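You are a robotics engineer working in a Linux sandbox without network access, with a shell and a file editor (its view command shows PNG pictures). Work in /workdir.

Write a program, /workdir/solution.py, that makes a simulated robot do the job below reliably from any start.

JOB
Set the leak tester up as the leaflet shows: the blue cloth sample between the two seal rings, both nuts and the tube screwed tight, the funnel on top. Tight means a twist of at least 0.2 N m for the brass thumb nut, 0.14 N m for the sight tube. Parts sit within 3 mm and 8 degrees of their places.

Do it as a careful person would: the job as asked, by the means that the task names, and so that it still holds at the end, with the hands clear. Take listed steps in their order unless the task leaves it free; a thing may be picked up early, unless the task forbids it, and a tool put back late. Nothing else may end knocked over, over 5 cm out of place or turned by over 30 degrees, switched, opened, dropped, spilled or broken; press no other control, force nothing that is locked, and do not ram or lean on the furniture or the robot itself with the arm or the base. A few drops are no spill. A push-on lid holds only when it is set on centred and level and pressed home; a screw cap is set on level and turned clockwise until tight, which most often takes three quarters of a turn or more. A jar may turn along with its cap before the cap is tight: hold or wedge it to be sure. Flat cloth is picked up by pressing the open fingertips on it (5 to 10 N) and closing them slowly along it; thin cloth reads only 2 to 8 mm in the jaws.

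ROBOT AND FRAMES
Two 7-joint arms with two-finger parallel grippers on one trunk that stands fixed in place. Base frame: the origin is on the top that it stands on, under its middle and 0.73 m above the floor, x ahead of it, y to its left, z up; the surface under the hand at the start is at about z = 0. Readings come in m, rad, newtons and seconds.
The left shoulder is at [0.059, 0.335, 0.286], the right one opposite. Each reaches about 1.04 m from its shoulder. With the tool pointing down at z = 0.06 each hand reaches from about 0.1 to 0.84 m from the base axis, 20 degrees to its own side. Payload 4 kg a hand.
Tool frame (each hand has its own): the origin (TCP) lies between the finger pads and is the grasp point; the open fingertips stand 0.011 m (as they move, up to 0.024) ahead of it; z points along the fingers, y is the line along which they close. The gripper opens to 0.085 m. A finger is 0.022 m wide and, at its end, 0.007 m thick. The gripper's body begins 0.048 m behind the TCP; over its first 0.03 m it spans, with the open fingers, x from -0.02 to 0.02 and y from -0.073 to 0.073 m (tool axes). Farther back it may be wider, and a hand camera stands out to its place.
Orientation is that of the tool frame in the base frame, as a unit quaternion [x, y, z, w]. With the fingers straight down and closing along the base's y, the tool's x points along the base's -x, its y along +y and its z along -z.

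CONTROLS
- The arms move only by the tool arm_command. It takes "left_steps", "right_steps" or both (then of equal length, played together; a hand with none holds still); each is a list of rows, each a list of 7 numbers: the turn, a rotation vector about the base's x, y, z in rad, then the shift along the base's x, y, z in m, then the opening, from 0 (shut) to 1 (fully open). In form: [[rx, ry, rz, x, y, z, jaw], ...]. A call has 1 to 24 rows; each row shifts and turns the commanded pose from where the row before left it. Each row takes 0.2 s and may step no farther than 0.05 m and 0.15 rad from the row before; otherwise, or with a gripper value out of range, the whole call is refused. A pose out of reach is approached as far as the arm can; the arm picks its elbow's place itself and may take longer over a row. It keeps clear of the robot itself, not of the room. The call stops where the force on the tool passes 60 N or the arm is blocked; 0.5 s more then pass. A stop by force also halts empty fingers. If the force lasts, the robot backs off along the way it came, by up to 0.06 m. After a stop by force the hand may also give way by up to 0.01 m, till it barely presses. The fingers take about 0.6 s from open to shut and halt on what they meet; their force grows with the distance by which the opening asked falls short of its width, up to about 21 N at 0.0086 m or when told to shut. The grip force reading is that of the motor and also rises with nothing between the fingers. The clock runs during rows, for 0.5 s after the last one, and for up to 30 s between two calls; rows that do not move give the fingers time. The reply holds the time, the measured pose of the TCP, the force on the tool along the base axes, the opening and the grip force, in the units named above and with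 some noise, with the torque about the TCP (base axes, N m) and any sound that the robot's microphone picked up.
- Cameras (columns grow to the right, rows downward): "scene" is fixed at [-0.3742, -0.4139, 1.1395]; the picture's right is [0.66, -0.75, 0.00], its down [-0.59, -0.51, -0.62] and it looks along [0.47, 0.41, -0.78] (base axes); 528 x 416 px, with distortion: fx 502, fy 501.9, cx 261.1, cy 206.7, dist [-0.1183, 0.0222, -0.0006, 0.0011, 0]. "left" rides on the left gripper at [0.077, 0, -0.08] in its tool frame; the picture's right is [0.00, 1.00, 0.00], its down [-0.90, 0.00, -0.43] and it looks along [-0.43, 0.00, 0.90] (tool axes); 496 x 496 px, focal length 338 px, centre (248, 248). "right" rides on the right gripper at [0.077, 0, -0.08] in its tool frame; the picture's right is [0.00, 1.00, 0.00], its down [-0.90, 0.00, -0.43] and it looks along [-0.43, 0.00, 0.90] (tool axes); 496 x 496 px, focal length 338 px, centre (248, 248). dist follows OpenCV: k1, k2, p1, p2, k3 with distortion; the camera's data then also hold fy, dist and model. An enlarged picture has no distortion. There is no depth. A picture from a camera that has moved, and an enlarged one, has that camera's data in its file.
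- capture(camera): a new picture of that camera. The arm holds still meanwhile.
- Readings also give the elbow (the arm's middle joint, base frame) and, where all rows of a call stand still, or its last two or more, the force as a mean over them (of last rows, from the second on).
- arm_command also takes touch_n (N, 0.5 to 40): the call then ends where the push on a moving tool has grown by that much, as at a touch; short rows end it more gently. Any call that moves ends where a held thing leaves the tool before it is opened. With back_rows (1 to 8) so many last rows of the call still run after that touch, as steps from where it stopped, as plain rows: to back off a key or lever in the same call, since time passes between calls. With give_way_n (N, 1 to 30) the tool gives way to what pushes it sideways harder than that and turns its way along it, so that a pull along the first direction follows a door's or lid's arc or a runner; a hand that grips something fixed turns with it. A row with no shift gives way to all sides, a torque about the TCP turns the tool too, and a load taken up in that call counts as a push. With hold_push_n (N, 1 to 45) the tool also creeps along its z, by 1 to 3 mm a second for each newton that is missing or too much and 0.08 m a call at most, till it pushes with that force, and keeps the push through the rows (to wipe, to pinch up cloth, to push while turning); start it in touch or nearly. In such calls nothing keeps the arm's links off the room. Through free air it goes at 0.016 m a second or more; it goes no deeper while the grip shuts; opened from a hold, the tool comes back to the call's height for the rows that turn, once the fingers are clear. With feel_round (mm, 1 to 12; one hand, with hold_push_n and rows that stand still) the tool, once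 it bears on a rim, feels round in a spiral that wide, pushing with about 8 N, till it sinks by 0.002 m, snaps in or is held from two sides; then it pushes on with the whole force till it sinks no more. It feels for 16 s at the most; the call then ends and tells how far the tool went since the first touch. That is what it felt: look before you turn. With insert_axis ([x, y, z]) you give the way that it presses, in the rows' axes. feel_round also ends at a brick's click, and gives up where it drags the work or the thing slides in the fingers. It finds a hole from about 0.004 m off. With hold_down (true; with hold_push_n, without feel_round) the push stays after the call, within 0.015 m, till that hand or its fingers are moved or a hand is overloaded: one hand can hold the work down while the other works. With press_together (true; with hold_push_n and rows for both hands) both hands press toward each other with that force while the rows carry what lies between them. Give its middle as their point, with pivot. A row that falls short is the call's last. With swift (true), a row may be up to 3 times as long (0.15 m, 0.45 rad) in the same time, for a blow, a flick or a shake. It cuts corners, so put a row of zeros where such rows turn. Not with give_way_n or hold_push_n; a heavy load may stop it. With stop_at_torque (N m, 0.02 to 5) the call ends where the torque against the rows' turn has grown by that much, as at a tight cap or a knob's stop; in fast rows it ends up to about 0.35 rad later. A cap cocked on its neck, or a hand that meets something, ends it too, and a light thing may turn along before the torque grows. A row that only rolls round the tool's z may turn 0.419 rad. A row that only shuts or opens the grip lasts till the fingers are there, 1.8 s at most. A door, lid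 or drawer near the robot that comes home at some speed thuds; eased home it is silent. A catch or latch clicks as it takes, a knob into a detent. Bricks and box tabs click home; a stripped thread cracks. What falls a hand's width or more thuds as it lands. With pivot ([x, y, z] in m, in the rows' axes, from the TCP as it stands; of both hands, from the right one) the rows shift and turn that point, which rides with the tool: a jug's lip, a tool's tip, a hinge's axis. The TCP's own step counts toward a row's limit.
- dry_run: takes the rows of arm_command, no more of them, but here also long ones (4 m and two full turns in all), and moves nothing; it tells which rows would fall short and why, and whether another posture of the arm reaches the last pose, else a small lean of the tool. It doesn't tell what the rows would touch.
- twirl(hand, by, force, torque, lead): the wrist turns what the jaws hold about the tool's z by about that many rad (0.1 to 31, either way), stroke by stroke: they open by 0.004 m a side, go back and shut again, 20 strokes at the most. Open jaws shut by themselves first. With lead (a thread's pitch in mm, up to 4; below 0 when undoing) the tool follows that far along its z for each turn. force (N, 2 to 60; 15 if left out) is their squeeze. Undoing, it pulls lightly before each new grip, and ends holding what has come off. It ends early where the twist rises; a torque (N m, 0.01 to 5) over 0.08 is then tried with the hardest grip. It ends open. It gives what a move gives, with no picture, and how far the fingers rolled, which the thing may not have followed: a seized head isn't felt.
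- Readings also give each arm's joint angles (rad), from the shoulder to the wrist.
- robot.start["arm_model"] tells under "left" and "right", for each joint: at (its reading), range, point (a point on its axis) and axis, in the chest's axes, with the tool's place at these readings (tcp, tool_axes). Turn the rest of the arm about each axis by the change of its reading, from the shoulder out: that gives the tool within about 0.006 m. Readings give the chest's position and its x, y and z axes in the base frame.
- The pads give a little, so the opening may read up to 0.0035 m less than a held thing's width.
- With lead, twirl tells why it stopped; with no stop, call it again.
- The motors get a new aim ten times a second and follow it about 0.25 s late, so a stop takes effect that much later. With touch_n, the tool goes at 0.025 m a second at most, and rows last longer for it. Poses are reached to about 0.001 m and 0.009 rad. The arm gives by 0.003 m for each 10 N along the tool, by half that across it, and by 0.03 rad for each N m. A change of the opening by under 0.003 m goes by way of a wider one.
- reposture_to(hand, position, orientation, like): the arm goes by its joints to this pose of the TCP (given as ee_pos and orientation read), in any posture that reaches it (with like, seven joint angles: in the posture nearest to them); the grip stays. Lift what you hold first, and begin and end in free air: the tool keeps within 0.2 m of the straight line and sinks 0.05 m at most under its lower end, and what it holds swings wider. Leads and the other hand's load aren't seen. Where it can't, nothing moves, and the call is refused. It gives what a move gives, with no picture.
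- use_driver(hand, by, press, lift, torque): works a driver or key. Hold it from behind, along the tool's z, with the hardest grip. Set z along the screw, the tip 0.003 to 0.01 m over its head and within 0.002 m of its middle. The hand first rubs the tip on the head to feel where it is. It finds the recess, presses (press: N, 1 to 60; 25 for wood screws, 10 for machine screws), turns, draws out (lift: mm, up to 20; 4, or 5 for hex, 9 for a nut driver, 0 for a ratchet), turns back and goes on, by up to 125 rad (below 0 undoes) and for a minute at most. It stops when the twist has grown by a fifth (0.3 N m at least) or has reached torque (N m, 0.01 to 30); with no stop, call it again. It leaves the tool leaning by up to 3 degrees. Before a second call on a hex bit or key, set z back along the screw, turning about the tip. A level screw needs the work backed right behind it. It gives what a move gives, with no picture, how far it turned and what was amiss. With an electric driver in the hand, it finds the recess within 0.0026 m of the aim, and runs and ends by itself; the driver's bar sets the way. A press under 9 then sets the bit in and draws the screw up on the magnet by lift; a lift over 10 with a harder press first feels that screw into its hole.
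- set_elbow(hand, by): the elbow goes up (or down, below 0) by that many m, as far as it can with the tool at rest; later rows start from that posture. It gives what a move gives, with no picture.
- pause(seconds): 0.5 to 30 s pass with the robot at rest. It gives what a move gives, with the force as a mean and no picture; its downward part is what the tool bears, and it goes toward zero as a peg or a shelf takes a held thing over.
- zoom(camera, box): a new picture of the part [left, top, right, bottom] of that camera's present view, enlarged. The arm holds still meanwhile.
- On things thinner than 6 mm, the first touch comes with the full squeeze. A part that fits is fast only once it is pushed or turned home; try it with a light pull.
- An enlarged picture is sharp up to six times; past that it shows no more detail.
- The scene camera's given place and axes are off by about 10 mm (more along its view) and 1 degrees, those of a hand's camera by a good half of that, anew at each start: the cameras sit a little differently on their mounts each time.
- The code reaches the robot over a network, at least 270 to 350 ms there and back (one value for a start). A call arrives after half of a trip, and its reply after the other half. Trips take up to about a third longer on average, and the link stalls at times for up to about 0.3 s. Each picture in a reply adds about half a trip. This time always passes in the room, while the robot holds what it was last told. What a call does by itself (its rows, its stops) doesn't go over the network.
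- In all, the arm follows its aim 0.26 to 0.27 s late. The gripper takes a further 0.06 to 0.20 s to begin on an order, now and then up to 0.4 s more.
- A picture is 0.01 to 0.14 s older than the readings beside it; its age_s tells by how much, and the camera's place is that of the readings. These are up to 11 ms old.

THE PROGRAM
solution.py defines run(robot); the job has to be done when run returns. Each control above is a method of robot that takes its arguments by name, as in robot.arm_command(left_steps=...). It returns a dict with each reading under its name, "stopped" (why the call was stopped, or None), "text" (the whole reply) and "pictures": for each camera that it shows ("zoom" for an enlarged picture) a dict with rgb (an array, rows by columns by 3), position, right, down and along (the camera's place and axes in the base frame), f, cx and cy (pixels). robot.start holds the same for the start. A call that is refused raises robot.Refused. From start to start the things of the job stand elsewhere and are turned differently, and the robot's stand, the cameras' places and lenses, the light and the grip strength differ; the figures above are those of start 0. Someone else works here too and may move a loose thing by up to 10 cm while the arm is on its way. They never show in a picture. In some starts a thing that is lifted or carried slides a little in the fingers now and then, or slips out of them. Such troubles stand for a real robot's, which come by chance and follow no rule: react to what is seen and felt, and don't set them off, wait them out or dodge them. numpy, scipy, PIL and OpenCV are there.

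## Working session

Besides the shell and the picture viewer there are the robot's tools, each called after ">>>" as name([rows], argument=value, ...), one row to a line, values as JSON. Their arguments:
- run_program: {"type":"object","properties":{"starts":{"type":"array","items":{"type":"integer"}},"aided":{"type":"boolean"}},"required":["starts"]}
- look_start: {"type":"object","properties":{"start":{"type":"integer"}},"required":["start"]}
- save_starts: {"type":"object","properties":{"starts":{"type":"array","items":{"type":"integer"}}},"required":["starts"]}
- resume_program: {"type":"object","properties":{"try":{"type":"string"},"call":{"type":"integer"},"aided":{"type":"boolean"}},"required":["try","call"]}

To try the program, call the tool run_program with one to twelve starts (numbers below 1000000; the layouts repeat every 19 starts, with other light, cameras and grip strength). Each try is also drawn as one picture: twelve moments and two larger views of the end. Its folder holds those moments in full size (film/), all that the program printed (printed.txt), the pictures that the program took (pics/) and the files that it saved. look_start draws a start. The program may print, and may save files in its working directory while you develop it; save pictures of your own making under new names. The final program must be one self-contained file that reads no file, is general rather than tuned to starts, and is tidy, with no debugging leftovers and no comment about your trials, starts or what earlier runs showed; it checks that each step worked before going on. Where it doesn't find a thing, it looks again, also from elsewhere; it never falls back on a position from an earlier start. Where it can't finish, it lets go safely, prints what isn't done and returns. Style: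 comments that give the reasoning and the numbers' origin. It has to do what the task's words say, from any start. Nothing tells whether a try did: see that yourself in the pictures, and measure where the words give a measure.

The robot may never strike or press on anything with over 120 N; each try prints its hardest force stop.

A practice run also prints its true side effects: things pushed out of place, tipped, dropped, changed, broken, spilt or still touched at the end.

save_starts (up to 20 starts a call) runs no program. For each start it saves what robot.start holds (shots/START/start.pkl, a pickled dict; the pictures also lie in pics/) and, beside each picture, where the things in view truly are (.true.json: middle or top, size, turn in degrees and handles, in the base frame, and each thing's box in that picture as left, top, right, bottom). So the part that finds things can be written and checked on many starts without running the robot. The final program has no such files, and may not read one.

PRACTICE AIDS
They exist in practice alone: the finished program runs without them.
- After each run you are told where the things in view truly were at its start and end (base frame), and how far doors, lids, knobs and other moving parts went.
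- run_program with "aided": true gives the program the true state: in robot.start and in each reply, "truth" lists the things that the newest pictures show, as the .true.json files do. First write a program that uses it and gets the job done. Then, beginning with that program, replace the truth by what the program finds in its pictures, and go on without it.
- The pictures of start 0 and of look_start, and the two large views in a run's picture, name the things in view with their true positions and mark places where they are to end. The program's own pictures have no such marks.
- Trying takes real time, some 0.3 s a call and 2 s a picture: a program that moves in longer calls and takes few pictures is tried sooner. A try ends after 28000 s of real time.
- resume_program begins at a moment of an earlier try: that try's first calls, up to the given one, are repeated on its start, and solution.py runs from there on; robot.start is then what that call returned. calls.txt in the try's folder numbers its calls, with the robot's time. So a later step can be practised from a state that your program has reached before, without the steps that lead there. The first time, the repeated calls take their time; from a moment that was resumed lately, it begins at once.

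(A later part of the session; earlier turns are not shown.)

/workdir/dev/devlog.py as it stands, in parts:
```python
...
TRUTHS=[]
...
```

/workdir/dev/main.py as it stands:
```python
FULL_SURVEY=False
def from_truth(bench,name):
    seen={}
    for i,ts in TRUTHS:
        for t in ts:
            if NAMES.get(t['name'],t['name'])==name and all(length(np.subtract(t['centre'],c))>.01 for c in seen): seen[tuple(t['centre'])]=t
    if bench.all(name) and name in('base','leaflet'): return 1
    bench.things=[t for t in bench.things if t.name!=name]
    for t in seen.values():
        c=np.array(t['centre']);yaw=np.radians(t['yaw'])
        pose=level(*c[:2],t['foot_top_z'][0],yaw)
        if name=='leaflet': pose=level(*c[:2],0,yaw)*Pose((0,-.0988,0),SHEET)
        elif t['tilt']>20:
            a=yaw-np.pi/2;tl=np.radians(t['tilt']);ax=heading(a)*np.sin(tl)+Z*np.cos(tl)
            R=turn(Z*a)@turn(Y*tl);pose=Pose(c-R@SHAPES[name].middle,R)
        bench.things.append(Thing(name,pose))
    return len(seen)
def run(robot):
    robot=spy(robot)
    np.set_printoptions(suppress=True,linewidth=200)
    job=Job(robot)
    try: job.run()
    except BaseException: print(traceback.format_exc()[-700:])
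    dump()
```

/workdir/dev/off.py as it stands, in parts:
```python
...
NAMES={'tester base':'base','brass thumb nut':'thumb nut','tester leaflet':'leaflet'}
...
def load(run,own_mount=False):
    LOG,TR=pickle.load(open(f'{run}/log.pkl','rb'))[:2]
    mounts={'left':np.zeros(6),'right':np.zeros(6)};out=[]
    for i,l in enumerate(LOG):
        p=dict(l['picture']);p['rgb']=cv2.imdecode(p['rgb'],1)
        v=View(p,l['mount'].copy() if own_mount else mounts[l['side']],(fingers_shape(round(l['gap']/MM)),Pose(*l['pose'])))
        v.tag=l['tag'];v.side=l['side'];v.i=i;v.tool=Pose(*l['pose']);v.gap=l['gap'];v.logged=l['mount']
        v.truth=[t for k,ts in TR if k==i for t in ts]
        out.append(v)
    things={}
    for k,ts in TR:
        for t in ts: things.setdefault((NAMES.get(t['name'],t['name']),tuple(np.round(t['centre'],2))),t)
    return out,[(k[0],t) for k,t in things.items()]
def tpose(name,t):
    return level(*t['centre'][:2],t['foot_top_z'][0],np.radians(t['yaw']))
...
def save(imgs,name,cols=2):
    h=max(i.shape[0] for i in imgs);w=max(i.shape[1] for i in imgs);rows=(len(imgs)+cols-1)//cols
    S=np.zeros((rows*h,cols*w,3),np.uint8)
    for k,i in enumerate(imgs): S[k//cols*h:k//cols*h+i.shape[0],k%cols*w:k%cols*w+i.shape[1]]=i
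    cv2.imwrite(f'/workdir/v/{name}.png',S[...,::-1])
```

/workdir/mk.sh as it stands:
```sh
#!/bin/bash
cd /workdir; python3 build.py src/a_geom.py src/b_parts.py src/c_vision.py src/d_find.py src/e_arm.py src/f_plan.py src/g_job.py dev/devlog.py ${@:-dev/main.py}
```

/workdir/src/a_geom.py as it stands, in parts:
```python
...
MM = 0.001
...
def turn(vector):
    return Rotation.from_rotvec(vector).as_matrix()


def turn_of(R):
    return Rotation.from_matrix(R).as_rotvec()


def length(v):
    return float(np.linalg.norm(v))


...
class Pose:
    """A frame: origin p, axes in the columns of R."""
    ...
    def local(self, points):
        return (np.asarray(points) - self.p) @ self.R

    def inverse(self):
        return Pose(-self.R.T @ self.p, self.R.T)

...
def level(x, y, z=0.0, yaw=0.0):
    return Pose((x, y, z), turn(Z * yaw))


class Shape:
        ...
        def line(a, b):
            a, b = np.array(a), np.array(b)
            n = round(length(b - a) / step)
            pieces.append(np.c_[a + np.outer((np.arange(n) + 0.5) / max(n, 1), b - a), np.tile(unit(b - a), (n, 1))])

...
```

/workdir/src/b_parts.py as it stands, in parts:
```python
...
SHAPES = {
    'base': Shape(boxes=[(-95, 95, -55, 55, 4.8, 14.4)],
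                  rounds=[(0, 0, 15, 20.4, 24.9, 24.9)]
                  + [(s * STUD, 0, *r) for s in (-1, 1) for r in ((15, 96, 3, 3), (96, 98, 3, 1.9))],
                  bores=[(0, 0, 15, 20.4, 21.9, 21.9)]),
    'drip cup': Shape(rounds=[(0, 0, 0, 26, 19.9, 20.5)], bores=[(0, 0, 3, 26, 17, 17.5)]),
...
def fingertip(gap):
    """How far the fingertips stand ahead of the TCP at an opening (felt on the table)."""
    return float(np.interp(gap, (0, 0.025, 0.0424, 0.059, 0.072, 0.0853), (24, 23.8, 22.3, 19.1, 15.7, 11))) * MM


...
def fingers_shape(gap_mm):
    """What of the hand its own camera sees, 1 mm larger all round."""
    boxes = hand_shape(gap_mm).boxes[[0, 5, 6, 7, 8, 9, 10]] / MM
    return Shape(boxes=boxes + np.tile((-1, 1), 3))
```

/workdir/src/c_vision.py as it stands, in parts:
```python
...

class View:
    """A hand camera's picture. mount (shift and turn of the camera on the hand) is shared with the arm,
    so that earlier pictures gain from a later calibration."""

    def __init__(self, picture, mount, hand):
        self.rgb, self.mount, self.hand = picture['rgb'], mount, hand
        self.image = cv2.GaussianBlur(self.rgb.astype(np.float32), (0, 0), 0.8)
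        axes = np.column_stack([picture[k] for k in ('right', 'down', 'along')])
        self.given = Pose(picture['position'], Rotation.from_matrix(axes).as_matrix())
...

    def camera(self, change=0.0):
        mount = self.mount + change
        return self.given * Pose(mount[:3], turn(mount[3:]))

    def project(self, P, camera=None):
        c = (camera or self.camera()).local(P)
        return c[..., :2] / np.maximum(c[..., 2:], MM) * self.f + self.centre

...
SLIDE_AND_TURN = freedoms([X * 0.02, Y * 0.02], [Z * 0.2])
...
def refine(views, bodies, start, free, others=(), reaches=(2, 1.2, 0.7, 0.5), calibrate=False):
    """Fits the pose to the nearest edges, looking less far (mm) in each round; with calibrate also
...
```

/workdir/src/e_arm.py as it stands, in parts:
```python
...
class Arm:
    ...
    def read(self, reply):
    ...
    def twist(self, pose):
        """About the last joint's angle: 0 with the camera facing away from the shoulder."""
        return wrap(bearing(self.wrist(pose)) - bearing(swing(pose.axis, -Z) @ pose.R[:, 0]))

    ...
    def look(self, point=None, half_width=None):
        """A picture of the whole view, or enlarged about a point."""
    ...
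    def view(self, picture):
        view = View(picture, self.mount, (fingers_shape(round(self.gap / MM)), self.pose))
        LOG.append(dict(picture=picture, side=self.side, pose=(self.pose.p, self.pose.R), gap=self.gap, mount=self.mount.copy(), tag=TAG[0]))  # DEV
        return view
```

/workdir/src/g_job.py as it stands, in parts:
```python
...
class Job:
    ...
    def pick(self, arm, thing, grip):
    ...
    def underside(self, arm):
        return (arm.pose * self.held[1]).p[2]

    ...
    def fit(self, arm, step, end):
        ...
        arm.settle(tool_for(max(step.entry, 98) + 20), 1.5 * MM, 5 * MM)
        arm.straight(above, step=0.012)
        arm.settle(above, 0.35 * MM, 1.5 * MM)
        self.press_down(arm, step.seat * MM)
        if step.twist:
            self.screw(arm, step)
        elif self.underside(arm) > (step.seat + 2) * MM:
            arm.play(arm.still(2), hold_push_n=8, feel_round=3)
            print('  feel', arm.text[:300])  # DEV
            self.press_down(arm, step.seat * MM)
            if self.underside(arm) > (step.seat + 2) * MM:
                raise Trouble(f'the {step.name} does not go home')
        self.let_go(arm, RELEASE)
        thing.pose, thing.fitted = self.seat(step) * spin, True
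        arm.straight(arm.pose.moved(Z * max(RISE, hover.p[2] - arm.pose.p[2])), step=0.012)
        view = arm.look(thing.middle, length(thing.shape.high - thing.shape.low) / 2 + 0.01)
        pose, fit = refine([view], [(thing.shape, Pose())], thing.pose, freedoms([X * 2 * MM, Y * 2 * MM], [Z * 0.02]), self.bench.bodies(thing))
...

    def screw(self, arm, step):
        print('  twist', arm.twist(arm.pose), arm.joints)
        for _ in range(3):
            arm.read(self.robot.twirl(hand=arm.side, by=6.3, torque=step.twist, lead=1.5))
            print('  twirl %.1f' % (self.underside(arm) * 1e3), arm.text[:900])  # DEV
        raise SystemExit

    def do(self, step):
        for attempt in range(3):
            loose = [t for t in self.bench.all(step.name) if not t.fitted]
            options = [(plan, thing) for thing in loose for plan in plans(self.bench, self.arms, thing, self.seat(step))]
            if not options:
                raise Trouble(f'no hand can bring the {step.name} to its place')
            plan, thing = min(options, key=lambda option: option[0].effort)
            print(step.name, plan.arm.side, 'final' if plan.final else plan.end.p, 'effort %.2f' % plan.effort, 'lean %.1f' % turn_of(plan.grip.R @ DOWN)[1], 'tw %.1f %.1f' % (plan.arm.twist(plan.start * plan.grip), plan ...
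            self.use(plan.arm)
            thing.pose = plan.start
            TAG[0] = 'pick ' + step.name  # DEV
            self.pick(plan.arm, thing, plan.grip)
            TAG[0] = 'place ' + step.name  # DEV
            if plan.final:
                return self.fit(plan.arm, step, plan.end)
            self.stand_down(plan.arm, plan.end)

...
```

>>> run_program(starts=[2], aided=true)

```text
start 2: the program ran to its end; ended at 352 s after 165 calls; force stops 0; side effects: none; picture: runs/008_start2/film.png
truly, at the start (base frame, m): tester base middle [0.258, 0.151, 0.049], turned 46.0 degrees; drip cup middle [0.425, 0.483, 0.013], turned 86.0 degrees; spacer post middle [0.148, 0.306, 0.02], turned -164.0 degrees; spacer post middle [0.41, 0.125, 0.02], turned -141.0 degrees; pinned plate middle [0.324, 0.361, 0.011], turned 90.0 degrees; seal ring middle [0.16, -0.059, 0.019], turned -60.0 degrees; seal ring middle [0.23, -0.18, 0.019], turned -60.0 degrees; sample hoop middle [0.195, -0.119, 0.019], turned -60.0 degrees; socket plate middle [0.553, 0.551, 0.011], turned -142.0 degrees; funnel middle [0.282, -0.122, 0.034], turned -60.0 degrees; brass thumb nut middle [0.42, 0.242, 0.007], turned -9.0 degrees; brass thumb nut middle [0.428, 0.384, 0.007], turned -46.0 degrees; sight tube middle [0.215, -0.029, 0.078], turned 139.0 degrees; tester leaflet middle [0.569, 0.18, 0.133], turned -90.0 degrees; parts board middle [0.227, -0.101, 0.014], turned -60.0 degrees
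truly, at the end (base frame, m): tester base middle [0.258, 0.151, 0.049], turned 46.0 degrees; drip cup middle [0.258, 0.152, 0.028], turned 66.0 degrees; spacer post middle [0.299, 0.195, 0.035], turned -95.0 degrees; spacer post middle [0.216, 0.107, 0.035], turned -165.0 degrees; pinned plate middle [0.262, 0.36, 0.011], turned 91.0 degrees; seal ring middle [0.16, -0.059, 0.019], turned -60.0 degrees; sample hoop middle [0.195, -0.119, 0.019], turned -60.0 degrees; socket plate middle [0.553, 0.551, 0.011], turned -142.0 degrees; brass thumb nut middle [0.42, 0.242, 0.007], turned -9.0 degrees; brass thumb nut middle [0.428, 0.384, 0.007], turned -46.0 degrees; sight tube middle [0.215, -0.029, 0.078], turned 139.0 degrees; tester leaflet middle [0.569, 0.18, 0.133], turned -90.0 degrees
 ] z 0.0 [0. 0. 1.] 0.91
  gap 17.4 off [ 0.3 -0.3  0.4] [-0.5  0.2  0.1]
  hold [-0.58  1.07  0.07] [-0.     0.007 -0.   ] 0.89 free [0.25 1.03 1.73] [ 0.004  0.02  -0.   ] 0.86
  tester [0.35 0.2  0.  ] -0.001 0.83
  press 84.2 [0.5 0.3 3.7] 24
   STOP left stopped in row 2 (left hand): it sank and bears again, or is held from two sides; the commanded pose is now th
  feel clock: 222.3
left_ee_pos: [0.2156, 0.1089, 0.0617]
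left_orientation: [0.869, -0.496, 0.002, 0.007]
left_contact_force: [0.3, 0.8, 0.9]
left_mean force: [0.06, -0.07, 2.51]
left_moment: [0.0, 0.04, 0.04]
left_finger_gap: 0.0174
left_finger_force: 44.0
left_joint angles: [0.279, 0.618, -0.909, 2.389, 
  press 15.5 [-0.8  0.9  3.5] 4
  seated [-0.22 -0.62  0.  ] 0.93
spacer post right [0.195 0.275 0.   ] effort 3.78 lean 0.2 tw 1.6 0.3 call 110
  found [-0.4  1.5  0. ] z 0.0 [-0.  0.  1.] 0.92
  gap 18.0 off [ 0.  -0.  -0.2] [-0.2  0.3  1.6]
  hold [ 0.43  0.39 -0.01] [ 0.    -0.013 -0.   ] 0.76 free [-0.36  0.38 -1.23] [ 0.004 -0.032  0.   ] 0.85
  press 0.3 [ 0.  -1.   4.2] 7
spacer post right final effort 0.08 lean 0.0 tw 0.0 -0.2 call 134
  found [-0.   0.9  0. ] z 0.0 [0. 0. 1.] 0.89
  gap 17.6 off [-0.1  0.1  0. ] [-0.2  0.1 -0.2]
  hold [-0.6   0.27  0.13] [-0.    -0.014 -0.   ] 0.82 free [-0.22  0.31  0.79] [ 0.001 -0.011  0.   ] 0.84
  tester [-0.48 -0.43  0.  ] 0.000 0.89
  press 83.3 [-0.3 -1.4  3.1] 24
   STOP right stopped in row 2 (right hand): it sank and bears again, or is held from two sides; the commanded pose is now t
  feel clock: 335.1
left_ee_pos: [0.2091, 0.5699, 0.3005]
left_orientation: [1.0, 0.0, -0.002, -0.001]
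left_contact_force: [0.6, 0.1, -0.1]
left_mean force: [0.16, 0.15, -0.08]
left_moment: [0.02, -0.01, 0.02]
left_finger_gap: 0.0263
left_finger_force: 0.0
left_joint angles: [-2.157, 0.728, -1.974, 1.897, 
  press 14.9 [ 0.  -0.7  3.2] 4
  seated [0.02 0.63 0.  ] 0.86
pinned plate right [0.22  0.325 0.   ] effort 3.36 lean -0.2 tw -0.4 -0.3 call 159
  found [0.4 0.8 0. ] z 0.0 [-0.  0.  1.] 0.45
Traceback (most recent call last):
  File "solution.py", line 1151, in run
    try: job.run()
         ~~~~~~~^^
  File "solution.py", line 1106, in run
    self.do(step)
    ~~~~~~~^^^^^^
  File "solution.py", line 1097, in do
    self.pick(plan.arm, thing, plan.grip)
    ~~~~~~~~~^^^^^^^^^^^^^^^^^^^^^^^^^^^^
  File "solution.py", line 963, in pick
    raise Trouble(f'the {thing.name} is not where it was')
<run_path>.Trouble: the pinned plate is not where it was
```

```bash
cd /workdir && grep -v "^left_\|^right_" runs/008_start2/printed.txt | cut -c1-220 | head -40; awk '{d=$2-p; if (d>9) print $0, d; p=$2}' runs/008_start2/calls.txt
```

```text
calib left 8 [  2.8  -3.7   1.2  -1.9   2.  -15.4] [257.9 152.2   0. ] 0.88
calib right 7 [-2.2 -2.  -6.1 17.2 -8.3  0.4] [257.7 152.1   0. ] 0.86
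drip cup left final effort 0.76 lean 0.0 tw -0.1 -0.8 call 48
  found [0.1 0.7 0. ] z 0.0 [-0. -0.  1.] 0.84
  gap 40.5 off [-0.3  0.1 -0.2] [-0.9 -0.9  0.3]
  hold [-0.26  1.04  0.32] [ 0.    -0.009  0.   ] 0.75 free [0.04 1.02 0.69] [-0.002 -0.011 -0.   ] 0.81
  tester [-0.06  0.06  0.  ] 0.001 0.96
  press 15.7 [ 0.5 -0.6  4. ] 10
  seated [0.4 1.1 0. ] 0.77
spacer post left final effort 0.32 lean 0.0 tw 0.1 0.1 call 81
  found [0.1 1.3 0. ] z 0.0 [0. 0. 1.] 0.91
  gap 17.4 off [ 0.3 -0.3  0.4] [-0.5  0.2  0.1]
  hold [-0.58  1.07  0.07] [-0.     0.007 -0.   ] 0.89 free [0.25 1.03 1.73] [ 0.004  0.02  -0.   ] 0.86
  tester [0.35 0.2  0.  ] -0.001 0.83
  press 84.2 [0.5 0.3 3.7] 24
   STOP left stopped in row 2 (left hand): it sank and bears again, or is held from two sides; the commanded pose is now th
  feel clock: 222.3
  press 15.5 [-0.8  0.9  3.5] 4
  seated [-0.22 -0.62  0.  ] 0.93
spacer post right [0.195 0.275 0.   ] effort 3.78 lean 0.2 tw 1.6 0.3 call 110
  found [-0.4  1.5  0. ] z 0.0 [-0.  0.  1.] 0.92
  gap 18.0 off [ 0.  -0.  -0.2] [-0.2  0.3  1.6]
  hold [ 0.43  0.39 -0.01] [ 0.    -0.013 -0.   ] 0.76 free [-0.36  0.38 -1.23] [ 0.004 -0.032  0.   ] 0.85
  press 0.3 [ 0.  -1.   4.2] 7
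spacer post right final effort 0.08 lean 0.0 tw 0.0 -0.2 call 134
  found [-0.   0.9  0. ] z 0.0 [0. 0. 1.] 0.89
  gap 17.6 off [-0.1  0.1  0. ] [-0.2  0.1 -0.2]
  hold [-0.6   0.27  0.13] [-0.    -0.014 -0.   ] 0.82 free [-0.22  0.31  0.79] [ 0.001 -0.011  0.   ] 0.84
  tester [-0.48 -0.43  0.  ] 0.000 0.89
  press 83.3 [-0.3 -1.4  3.1] 24
   STOP right stopped in row 2 (right hand): it sank and bears again, or is held from two sides; the commanded pose is now t
  feel clock: 335.1
  press 14.9 [ 0.  -0.7  3.2] 4
  seated [0.02 0.63 0.  ] 0.86
pinned plate right [0.22  0.325 0.   ] effort 3.36 lean -0.2 tw -0.4 -0.3 call 159
  found [0.4 0.8 0. ] z 0.0 [-0.  0.  1.] 0.45
Traceback (most recent call last):
  File "solution.py", line 1151, in run
    try: job.run()
         ~~~~~~~^^
82 171.4 s dry_run 16.5
106 222.3 s arm_command 11.1
111 241.2 s dry_run 12.3
```

View /workdir/runs/008_start2/film.png

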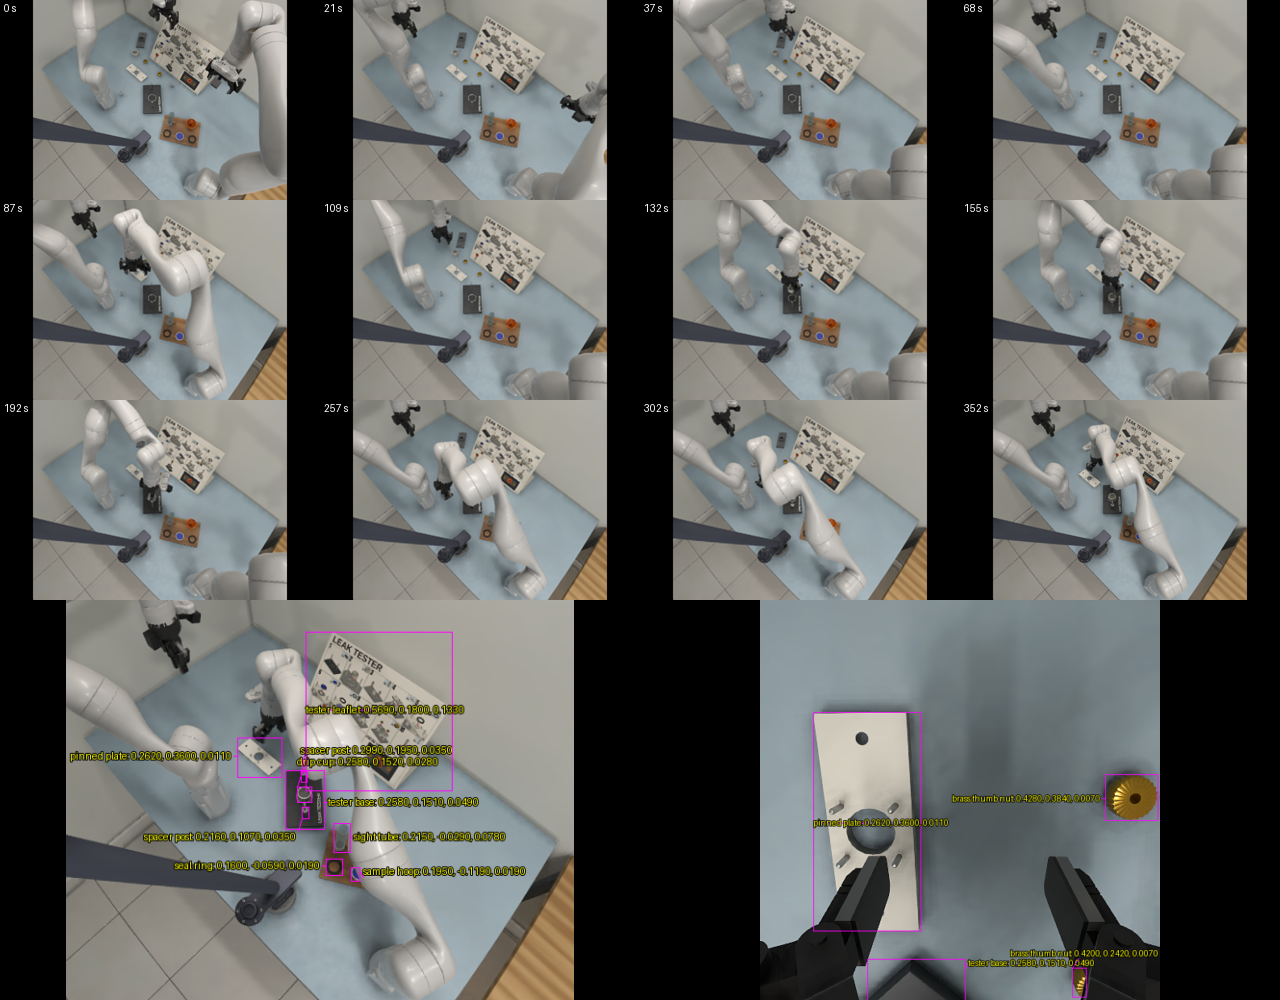

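```bash
cd /workdir && cat > dev/t5.py <<'EOF'
exec(open('dev/off.py').read())
V,T=load(sys.argv[1],True)
vs=[v for v in V if v.tag.startswith('p')]
ims=[]
for v in vs:
    print(v.i,v.tag,v.side,v.tool.p*1e3,round(v.gap*1e3,1))
    if v.tag.startswith('place') or v.i>=len(V)-2:
        im=cv2.resize(v.rgb,None,fx=1.2,fy=1.2)
        t=fingertip(v.gap)
        for y in (-v.gap/2,0,v.gap/2):
            for x in (-.011,.011):
                a,b=(v.project(v.tool(np.array([[x,y,t],[x,y,t-.03]])))+.5)*1.2-.5
                cv2.line(im,tuple(np.round(a).astype(int)),tuple(np.round(b).astype(int)),(255,0,0),1)
        ims.append(im)
save(ims[:9],'c',3)
EOF
python3 dev/t5.py runs/008_start2
```

```text
15 pick drip cup left [393.1 545.  110.5] 57.0
16 pick drip cup left [424.7 483.6  88.5] 57.0
17 place drip cup left [257.8 153.4 150.3] 40.5
18 place drip cup left [258.5 151.  151.1] 49.1
19 pick spacer post left [370.   67.1 120.6] 33.4
20 pick spacer post left [409.3 125.2 101. ] 33.4
21 place spacer post left [216.7 110.6 165.5] 17.4
22 place spacer post left [215.2 108.2 164.3] 26.3
23 pick spacer post right [134.5 238.3 120.5] 33.7
24 pick spacer post right [150.8 304.   99.4] 33.7
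25 place spacer post right [197.4 277.3  84.7] 18.0
26 pick spacer post right [261.3 256.6 121.4] 33.4
27 pick spacer post right [194.6 274.9  98.8] 33.4
28 place spacer post right [301.2 196.2 162.7] 17.6
29 place spacer post right [299.3 195.8 161.8] 26.1
30 pick pinned plate right [253.2 357.4  96.5] 71.7
31 pick pinned plate right [324.9 358.   79.3] 71.7
```

View /workdir/v/c.png

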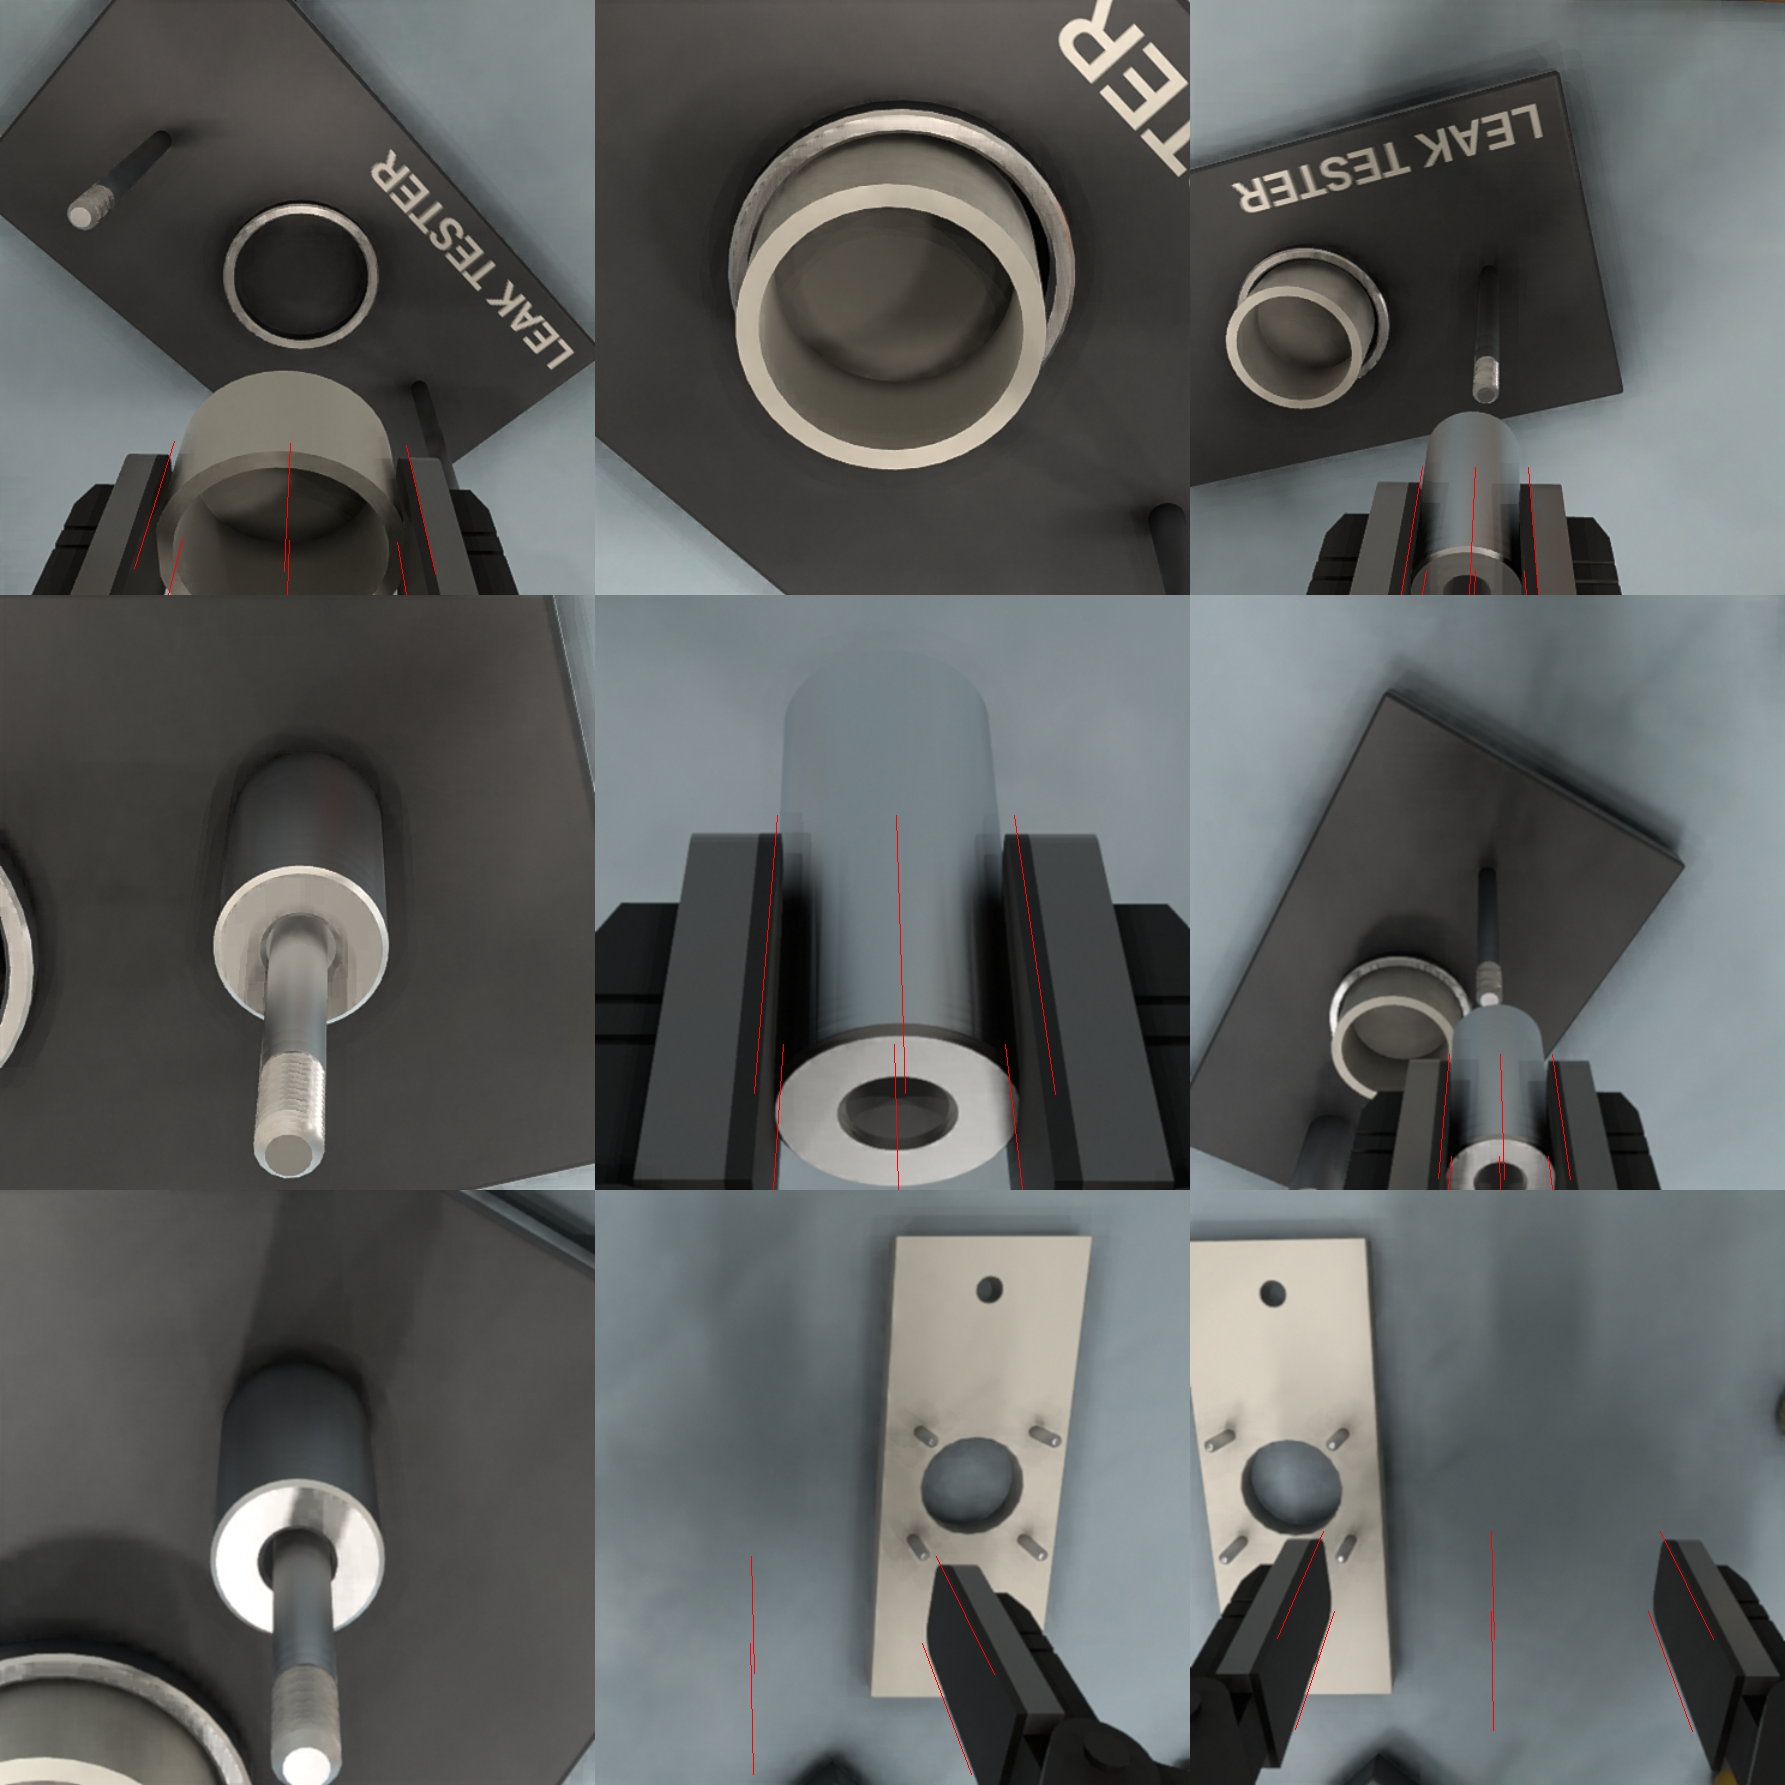

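```bash
cd /workdir && cat > dev/t6.py <<'EOF'
exec(open('dev/off.py').read())
V,T=load('runs/008_start2')
t=[t for n,t in T if n=='base'][0];B=tpose('base',t);bod=[(SHAPES['base'],Pose())]
def near(v,m):
    # apparent shift (tool frame, mm) of a point 30 mm ahead of the TCP
    c=v.given*Pose(m[:3],turn(m[3:]));P=v.tool(Z*.03);return c.local(P)
for side in ('left','right'):
    S=[v for v in V if v.side==side]
    for name,vs in (('calib',[v for v in S if v.tag=='calib']),('calib+survey',[v for v in S if v.tag in('calib','survey','start')]),('+place',[v for v in S if v.tag in('calib','survey','start') or v.i in(17,21,28)]),('calib+place',[v for v in S if v.tag in('calib',) or v.i in(17,21,28)])):
        vs[0].mount[:]=0;g=B
        for reaches in ((10,6,4,2.5),(2,1.2,.7,.5),(1,.7,.5),(1,.7,.5)):
            g,q=refine(vs,bod,g,SLIDE_AND_TURN,reaches=reaches,calibrate=True)
        print(side,name,len(vs),vs[0].mount*1e3,(g.p-B.p)*1e3,near(vs[0],vs[0].mount)*1e3,round(q,2))
    for v in vs:
        p,q=refine([v],bod,g,SLIDE_AND_TURN);print('     ',v.tag,(p.p-g.p)*1e3,round(q,2),v.tool.p,np.round(v.tool.axis,2),round(v.tool.yaw,2))
EOF
python3 dev/t6.py
```

```text
left calib 4 [  2.81  -3.59   1.22  -1.49   1.94 -15.59] [-0.11  1.2   0.  ] [ -3.12  26.3  131.37] 0.88
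left calib+survey 8 [  2.8   -3.72   1.22  -1.86   1.97 -15.39] [-0.11  1.19  0.  ] [ -4.32  25.4  130.81] 0.88
left +place 10 [  2.91  -4.1    1.08  -3.04   1.65 -15.45] [-0.1   1.15  0.  ] [ -4.4   25.64 130.97] 0.86
left calib+place 6 [  2.91  -4.1    1.08  -3.04   1.66 -15.49] [-0.1   1.16  0.  ] [ -3.18  26.61 131.56] 0.86
      calib [0.12 0.   0.  ] 0.95 [0.23 0.21 0.23] [ 0. -0. -1.] 0.86
      calib [-0.17  0.26  0.  ] 0.8 [0.28 0.05 0.29] [ 0. -0. -1.] -0.23
      calib [-0.02  0.02  0.  ] 0.86 [0.34 0.16 0.23] [-0.01  0.   -1.  ] -1.24
      calib [-0.13 -0.08  0.  ] 0.94 [0.21 0.17 0.23] [-0. -0. -1.] -2.34
      place drip cup [-0.06 -0.06  0.  ] 0.89 [0.26 0.15 0.15] [-0. -0. -1.] 0.01
      place spacer post [0.13 0.   0.  ] 0.75 [0.22 0.11 0.17] [ 0.  0. -1.] -1.04
right calib 4 [-2.42 -1.98 -6.15 17.36 -7.79  0.31] [-0.26  1.07  0.  ] [  2.74  26.89 137.88] 0.88
right calib+survey 7 [-2.24 -2.03 -6.11 17.21 -8.33  0.45] [-0.27  1.07  0.  ] [  2.55  26.46 137.99] 0.86
right +place 8 [-1.97 -2.26 -6.1  16.57 -9.09  0.47] [-0.3   1.05  0.  ] [  2.38  26.6  138.  ] 0.85
right calib+place 5 [-2.   -2.25 -6.12 16.57 -8.99  0.52] [-0.29  1.05  0.  ] [  2.49  27.05 137.86] 0.86
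      calib [0.06 0.1  0.  ] 0.9 [0.21 0.11 0.23] [-0.  0. -1.] 2.79
      calib [-0.04 -0.09  0.  ] 0.89 [0.34 0.21 0.29] [ 0.  0. -1.] 1.69
      calib [0.02 0.01 0.  ] 0.89 [0.23 0.23 0.23] [ 0. -0. -1.] 0.69
      calib [ 0.09 -0.06  0.  ] 0.83 [0.26 0.1  0.23] [-0.  0. -1.] -0.41
      place spacer post [-0.08 -0.04  0.  ] 0.79 [0.3  0.2  0.16] [ 0.01 -0.   -1.  ] 1.32
```

```bash
cd /workdir && cat > dev/t7.py <<'EOF'
exec(open('dev/off.py').read())
CAMERA = Pose((0.077, 0, -0.08), turn(Y * -math.asin(0.43)) @ turn(Z * math.pi / 2))
V,T=load('runs/008_start2')
for v in V:
    c=v.tool.inverse()*v.given
    print(v.i,v.tag[:14],v.side[0],c.p*1e3,turn_of(c.R@CAMERA.R.T)*1e3, v.tool.local((v.given*CAMERA.inverse()).p)*1e3)
EOF
python3 dev/t7.py; cat runs/008_start2/pics/09*zoom.json | head -40
```

```text
0 start l [ 76.54   0.8  -79.75] [-0.29  0.65 -0.54] [-0.41  0.86  0.3 ]
1 start r [ 76.8   0.7 -80. ] [-0.62  0.12 -1.2 ] [-0.19  0.84  0.01]
2 survey r [ 77.47  -0.77 -79.72] [ 0.33 -1.03 -0.48] [ 0.39 -0.76  0.2 ]
3 survey r [ 77.08  -0.75 -79.74] [ 1.13 -0.67  0.7 ] [ 0.03 -0.9   0.2 ]
4 survey l [ 76.24  -1.07 -79.96] [ 0.84 -0.13 -1.24] [-0.77 -1.04  0.03]
5 survey l [ 77.19  -0.83 -79.74] [ 0.67 -1.19  1.18] [ 0.09 -0.98  0.17]
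6 survey l [ 77.75  -0.82 -79.33] [-0.46 -1.06  0.26] [ 0.67 -0.8   0.59]
7 calib l [ 77.69  -0.54 -79.83] [ 0.06  0.27 -2.34] [ 0.71 -0.36  0.19]
8 calib l [ 76.61  -1.15 -79.5 ] [ 1.38 -1.97 -0.31] [-0.54 -1.24  0.35]
9 calib l [ 75.74  -0.85 -79.69] [-0.71 -0.78  0.32] [-1.32 -0.82  0.25]
10 calib l [ 75.93   0.67 -79.64] [-0.5  -0.97 -0.53] [-1.15  0.76  0.28]
11 calib r [ 77.19   0.72 -79.65] [-0.15 -0.18 -0.37] [0.18 0.76 0.34]
12 calib r [ 77.79  -0.03 -79.91] [ 0.72  0.33 -1.03] [ 0.82 -0.01  0.11]
13 calib r [ 77.8   -0.92 -79.85] [ 1.2  -0.85 -0.07] [ 0.73 -1.01  0.08]
14 calib r [ 76.5   -0.75 -79.88] [-0.11  0.49  1.21] [-0.46 -0.83  0.16]
15 pick drip cup l [ 77.48  -0.72 -79.85] [ 0.46 -0.38  0.6 ] [ 0.45 -0.8   0.12]
16 pick drip cup l [ 77.61  -0.99 -79.85] [ 0.1  -0.29  0.67] [ 0.59 -1.05  0.13]
17 place drip cup l [ 76.96  -0.76 -79.86] [ 1.67  0.12 -0.99] [-0.03 -0.81  0.15]
18 place drip cup l [ 77.38  -0.83 -79.82] [ 0.64 -2.45 -0.04] [ 0.18 -0.87 -0.01]
19 pick spacer po l [ 76.48  -0.91 -79.69] [-0.04 -1.05 -1.05] [-0.6  -0.83  0.23]
20 pick spacer po l [ 76.42  -0.64 -79.52] [ 1.88 -0.1  -0.41] [-0.58 -0.76  0.47]
21 place spacer p l [ 76.3   -0.67 -79.57] [ 0.06 -1.6  -0.26] [-0.82 -0.65  0.3 ]
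22 place spacer p l [ 75.89  -0.39 -79.76] [-0.12 -1.24  0.1 ] [-1.21 -0.39  0.14]
23 pick spacer po r [ 76.67  -0.99 -79.65] [-0.44 -1.16  0.52] [-0.42 -1.    0.26]
24 pick spacer po r [ 76.82  -1.27 -79.82] [-1.23 -2.05 -1.24] [-0.34 -1.08  0.02]
25 place spacer p r [ 77.61  -0.17 -80.11] [-0.04  1.02  0.1 ] [ 0.69 -0.18 -0.04]
26 pick spacer po r [ 77.76  -0.2  -79.52] [ 1.32  0.84 -1.49] [ 0.83 -0.19  0.55]
27 pick spacer po r [ 77.69  -0.08 -79.92] [ 1.89  1.07 -1.51] [ 0.77 -0.11  0.16]
28 place spacer p r [ 77.78  -0.19 -79.67] [ 1.2   0.52 -0.6 ] [ 0.82 -0.24  0.37]
29 place spacer p r [ 77.76  -0.1  -79.52] [ 0.58  0.39 -0.71] [ 0.79 -0.09  0.51]
30 pick pinned pl r [ 77.69   0.09 -79.68] [0.2  0.45 1.12] [ 0.73 -0.01  0.35]
31 pick pinned pl r [ 77.78   0.23 -79.86] [ 0.23  0.14 -0.31] [0.79 0.24 0.15]cat: 'runs/008_start2/pics/09*zoom.json': No such file or directory
```

```bash
cd /workdir && cat > dev/t7.py <<'EOF'
exec(open('dev/off.py').read())
CAMERA = Pose((0.077, 0, -0.08), turn(Y * -math.asin(0.43)) @ turn(Z * math.pi / 2))
for run in ['runs/008_start2','runs/006_start0','runs/007_start0','runs/006_start7','runs/006_start8','runs/007_start5','runs/007_start13']:
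  V,T=load(run)
  for side in ('left','right'):
    S=[v for v in V if v.side==side]
    if not S: continue
    d=np.array([v.given.p-(v.tool*CAMERA).p for v in S])*1e3
    r=np.array([turn_of(v.given.R@(v.tool*CAMERA).R.T) for v in S])*1e3
    print(run,side,len(S),d.mean(0),d.std(0),r.mean(0),r.std(0))
    if run.endswith('start2'):
        for v,a,b in zip(S,d,r): print('    ',v.given.p,a,b)
EOF
python3 dev/t7.py; cat $(ls runs/008_start2/pics/*zoom.json | head -1)
```

```text
runs/008_start2 left 16 [ 0.13  1.03 -0.29] [0.19 0.21 0.12] [0.71 0.55 0.3 ] [0.7  0.8  0.83]
     [0.39 0.27 0.45] [ 0.46  0.8  -0.25] [0.29 0.65 0.54]
     [0.36 0.09 0.41] [ 0.13  1.29 -0.23] [ 0.48 -0.22  1.4 ]
     [0.45 0.33 0.41] [ 0.25  0.83 -0.21] [ 0.94  1.19 -0.98]
     [0.36 0.59 0.41] [ 0.16  1.21 -0.46] [-0.98  0.56 -0.36]
     [0.28 0.27 0.31] [ 0.05  0.87 -0.17] [ 0.25 -0.12  2.34]
     [0.36 0.04 0.37] [-0.11  1.21 -0.51] [1.79 1.6  0.32]
     [0.37 0.08 0.31] [ 0.39  1.47 -0.31] [ 0.51  0.92 -0.32]
     [0.15 0.11 0.31] [ 0.26  1.24 -0.36] [ 1.04 -0.31  0.53]
     [0.46 0.58 0.19] [ 0.11  0.86 -0.15] [ 0.24  0.54 -0.6 ]
     [0.49 0.52 0.17] [ 0.11  1.16 -0.15] [-0.04  0.31 -0.67]
     [0.33 0.16 0.23] [-0.05  0.76 -0.14] [ 1.68 -0.1   0.98]
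     [0.34 0.15 0.23] [ 0.37  0.83 -0.18] [0.61 2.46 0.04]
     [0.43 0.02 0.2 ] [ 0.12  1.04 -0.31] [0.58 0.87 1.05]
     [0.47 0.08 0.18] [-0.09  0.86 -0.49] [ 1.58 -1.02  0.42]
     [0.26 0.05 0.24] [ 0.22  0.94 -0.42] [1.41 0.76 0.26]
     [0.25 0.04 0.24] [-0.23  1.15 -0.25] [ 1.    0.74 -0.11]
runs/008_start2 right 16 [ 0.03  0.85 -0.19] [0.12 0.18 0.15] [0.4  0.68 0.38] [0.59 0.73 0.83]
     [ 0.28 -0.13  0.46] [0.2 0.7 0. ] [0.62 0.12 1.2 ]
     [ 0.33 -0.05  0.41] [-0.19  0.92 -0.16] [-0.6   0.86  0.54]
     [ 0.45 -0.3   0.41] [ 0.07  0.76 -0.23] [ 1.19  0.8  -0.39]
     [0.14 0.13 0.31] [ 0.07  0.74 -0.35] [ 0.08 -0.22  0.37]
     [0.33 0.28 0.37] [-0.13  0.78 -0.09] [0.24 0.75 1.03]
     [0.29 0.28 0.31] [ 0.04  1.22 -0.15] [0.39 1.42 0.07]
     [0.33 0.07 0.31] [-0.15  0.88 -0.12] [-0.3  -0.4  -1.21]
     [0.22 0.22 0.18] [-0.14  1.06 -0.27] [-0.23  1.26 -0.42]
     [0.24 0.28 0.16] [ 0.11  1.29 -0.14] [-0.42  2.22  1.46]
     [0.24 0.36 0.15] [ 0.16  0.62 -0.  ] [ 0.85 -0.56 -0.09]
     [0.28 0.33 0.2 ] [ 0.    0.78 -0.48] [1.15 1.06 1.48]
     [0.21 0.35 0.18] [ 0.1   0.68 -0.08] [1.52 1.56 1.5 ]
     [0.32 0.27 0.24] [ 0.01  0.8  -0.34] [0.8  1.04 0.6 ]
     [0.32 0.27 0.24] [ 0.09  0.77 -0.48] [0.53 0.46 0.71]
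     [0.25 0.42 0.19] [ 0.09  0.74 -0.17] [ 0.46  0.42 -1.05]
     [0.33 0.42 0.17] [0.24 0.79 0.02] [0.14 0.17 0.35]
runs/006_start0 left 9 [ 0.55  0.97 -0.38] [0.14 0.15 0.13] [-1.47 -0.83  0.73] [0.75 0.85 0.75]
runs/006_start0 right 7 [ 0.44  0.98 -0.13] [0.22 0.16 0.12] [-1.72 -0.64  1.12] [0.64 1.01 0.72]
runs/007_start0 right 20 [ 0.5   0.98 -0.28] [0.2  0.15 0.12] [-1.28 -0.94  0.69] [0.98 0.45 0.83]
runs/006_start7 left 9 [ 0.66  0.22 -0.35] [0.15 0.17 0.11] [-0.01  1.17 -0.59] [0.88 0.76 0.5 ]
runs/006_start7 right 7 [ 0.67  0.31 -0.08] [0.23 0.12 0.15] [-0.56  1.01 -0.46] [0.72 1.11 0.72]
runs/006_start8 left 9 [ 0.32  0.94 -0.25] [0.14 0.13 0.13] [-0.63 -1.7   0.91] [0.74 0.52 0.96]
runs/006_start8 right 7 [ 0.15  0.8  -0.16] [0.2  0.16 0.18] [-0.8  -1.75  0.82] [0.53 0.84 0.88]
runs/007_start5 right 20 [ 0.6  -0.67 -0.25] [0.1  0.25 0.25] [-0.02 -0.23 -0.89] [0.76 0.43 0.6 ]
runs/007_start13 right 20 [-0.58  0.34 -0.2 ] [0.14 0.13 0.16] [ 0.2   0.61 -1.01] [0.8  0.83 0.57]
{"position": [0.2776, 0.2676, 0.3136], "right": [0.7566, -0.6539, 0.0036], "down": [-0.5911, -0.6816, 0.4312], "along": [-0.2796, -0.3284, -0.9022], "f": 594.0, "cx": 128.4, "cy": 311.3, "age_s": 0.048}
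```

```bash
cd /workdir
python3 - <<'EOF'
s=open('src/c_vision.py').read()
a=s.index("class View:");b=s.index("    def camera(")
s=s[:a]+'''CAMERA = Pose((0.077, 0, -0.08), turn(Y * -math.asin(0.43)) @ turn(Z * math.pi / 2))    # in the tool's frame


class View:
    """A hand camera's picture, placed by the tool's reading so that what it shows is in the frame the hand
    moves in. mount (the camera's error, shift and turn) is shared with the arm: earlier pictures gain
    from a later calibration."""

    def __init__(self, picture, tool, gap, mount):
        self.rgb, self.mount = picture['rgb'], mount
        self.image = cv2.GaussianBlur(self.rgb.astype(np.float32), (0, 0), 0.8)
        self.given = tool * CAMERA
        self.hand = fingers_shape(round(gap / MM)), tool
        self.f = picture['f']
        self.centre = np.array([picture['cx'], picture['cy']]) - 0.5
        self.size = np.array(self.rgb.shape[1::-1])

'''+s[b:]
open('src/c_vision.py','w').write(s)
s=open('src/e_arm.py').read()
s=s.replace("CAMERA = Pose((0.077, 0, -0.08), turn(Y * -math.asin(0.43)) @ turn(Z * math.pi / 2))\n","")
s=s.replace("View(picture, self.mount, (fingers_shape(round(self.gap / MM)), self.pose))","View(picture, self.pose, self.gap, self.mount)")
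open('src/e_arm.py','w').write(s)
s=open('dev/off.py').read()
s=s.replace("View(p,l['mount'].copy() if own_mount else mounts[l['side']],(fingers_shape(round(l['gap']/MM)),Pose(*l['pose'])))","View(p,Pose(*l['pose']),l['gap'],l['mount'].copy() if own_mount else mounts[l['side']])")
open('dev/off.py','w').write(s)
s=open('src/g_job.py').read()
s=s.replace("""            self.pick(plan.arm, thing, plan.grip)
""","""            try:
                self.pick(plan.arm, thing, plan.grip)
            except Trouble as t:
                print('TROUBLE', t)
                plan.arm.look()
                retruth(thing)
                continue
""").replace("for attempt in range(3):","for attempt in range(5):")
s=s.replace("print('  feel', arm.text[:300])","print('  feel %.1f' % (self.underside(arm) * 1e3))")
a=s.index("    def screw(");b=s.index("    def do(")
s=s[:a]+'''    def screw(self, arm, step):
        print('  twist', arm.twist(arm.pose), arm.joints, 'call', self.robot.calls)
        for _ in range(3):
            arm.read(self.robot.twirl(hand=arm.side, by=6.3, torque=step.twist, lead=1.0))
            print('  twirl %.1f' % (self.underside(arm) * 1e3), arm.stopped, arm.joints[6], arm.gap, arm.force, arm.moment, arm.text[-400:])  # DEV
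        raise SystemExit

'''+s[b:]
open('src/g_job.py','w').write(s)
s=open('dev/main.py').read()
s=s.replace("def run(robot):","""def retruth(thing):
    ts=[t for t in TRUTHS[-1][1] if NAMES.get(t['name'],t['name'])==thing.name]
    t=min(ts,key=lambda t:length(t['centre']-thing.middle))
    thing.pose=level(*t['centre'][:2],t['foot_top_z'][0],np.radians(t['yaw']))
def run(robot):""")
open('dev/main.py','w').write(s)
EOF
./mk.sh
```

```text
(no output)
```

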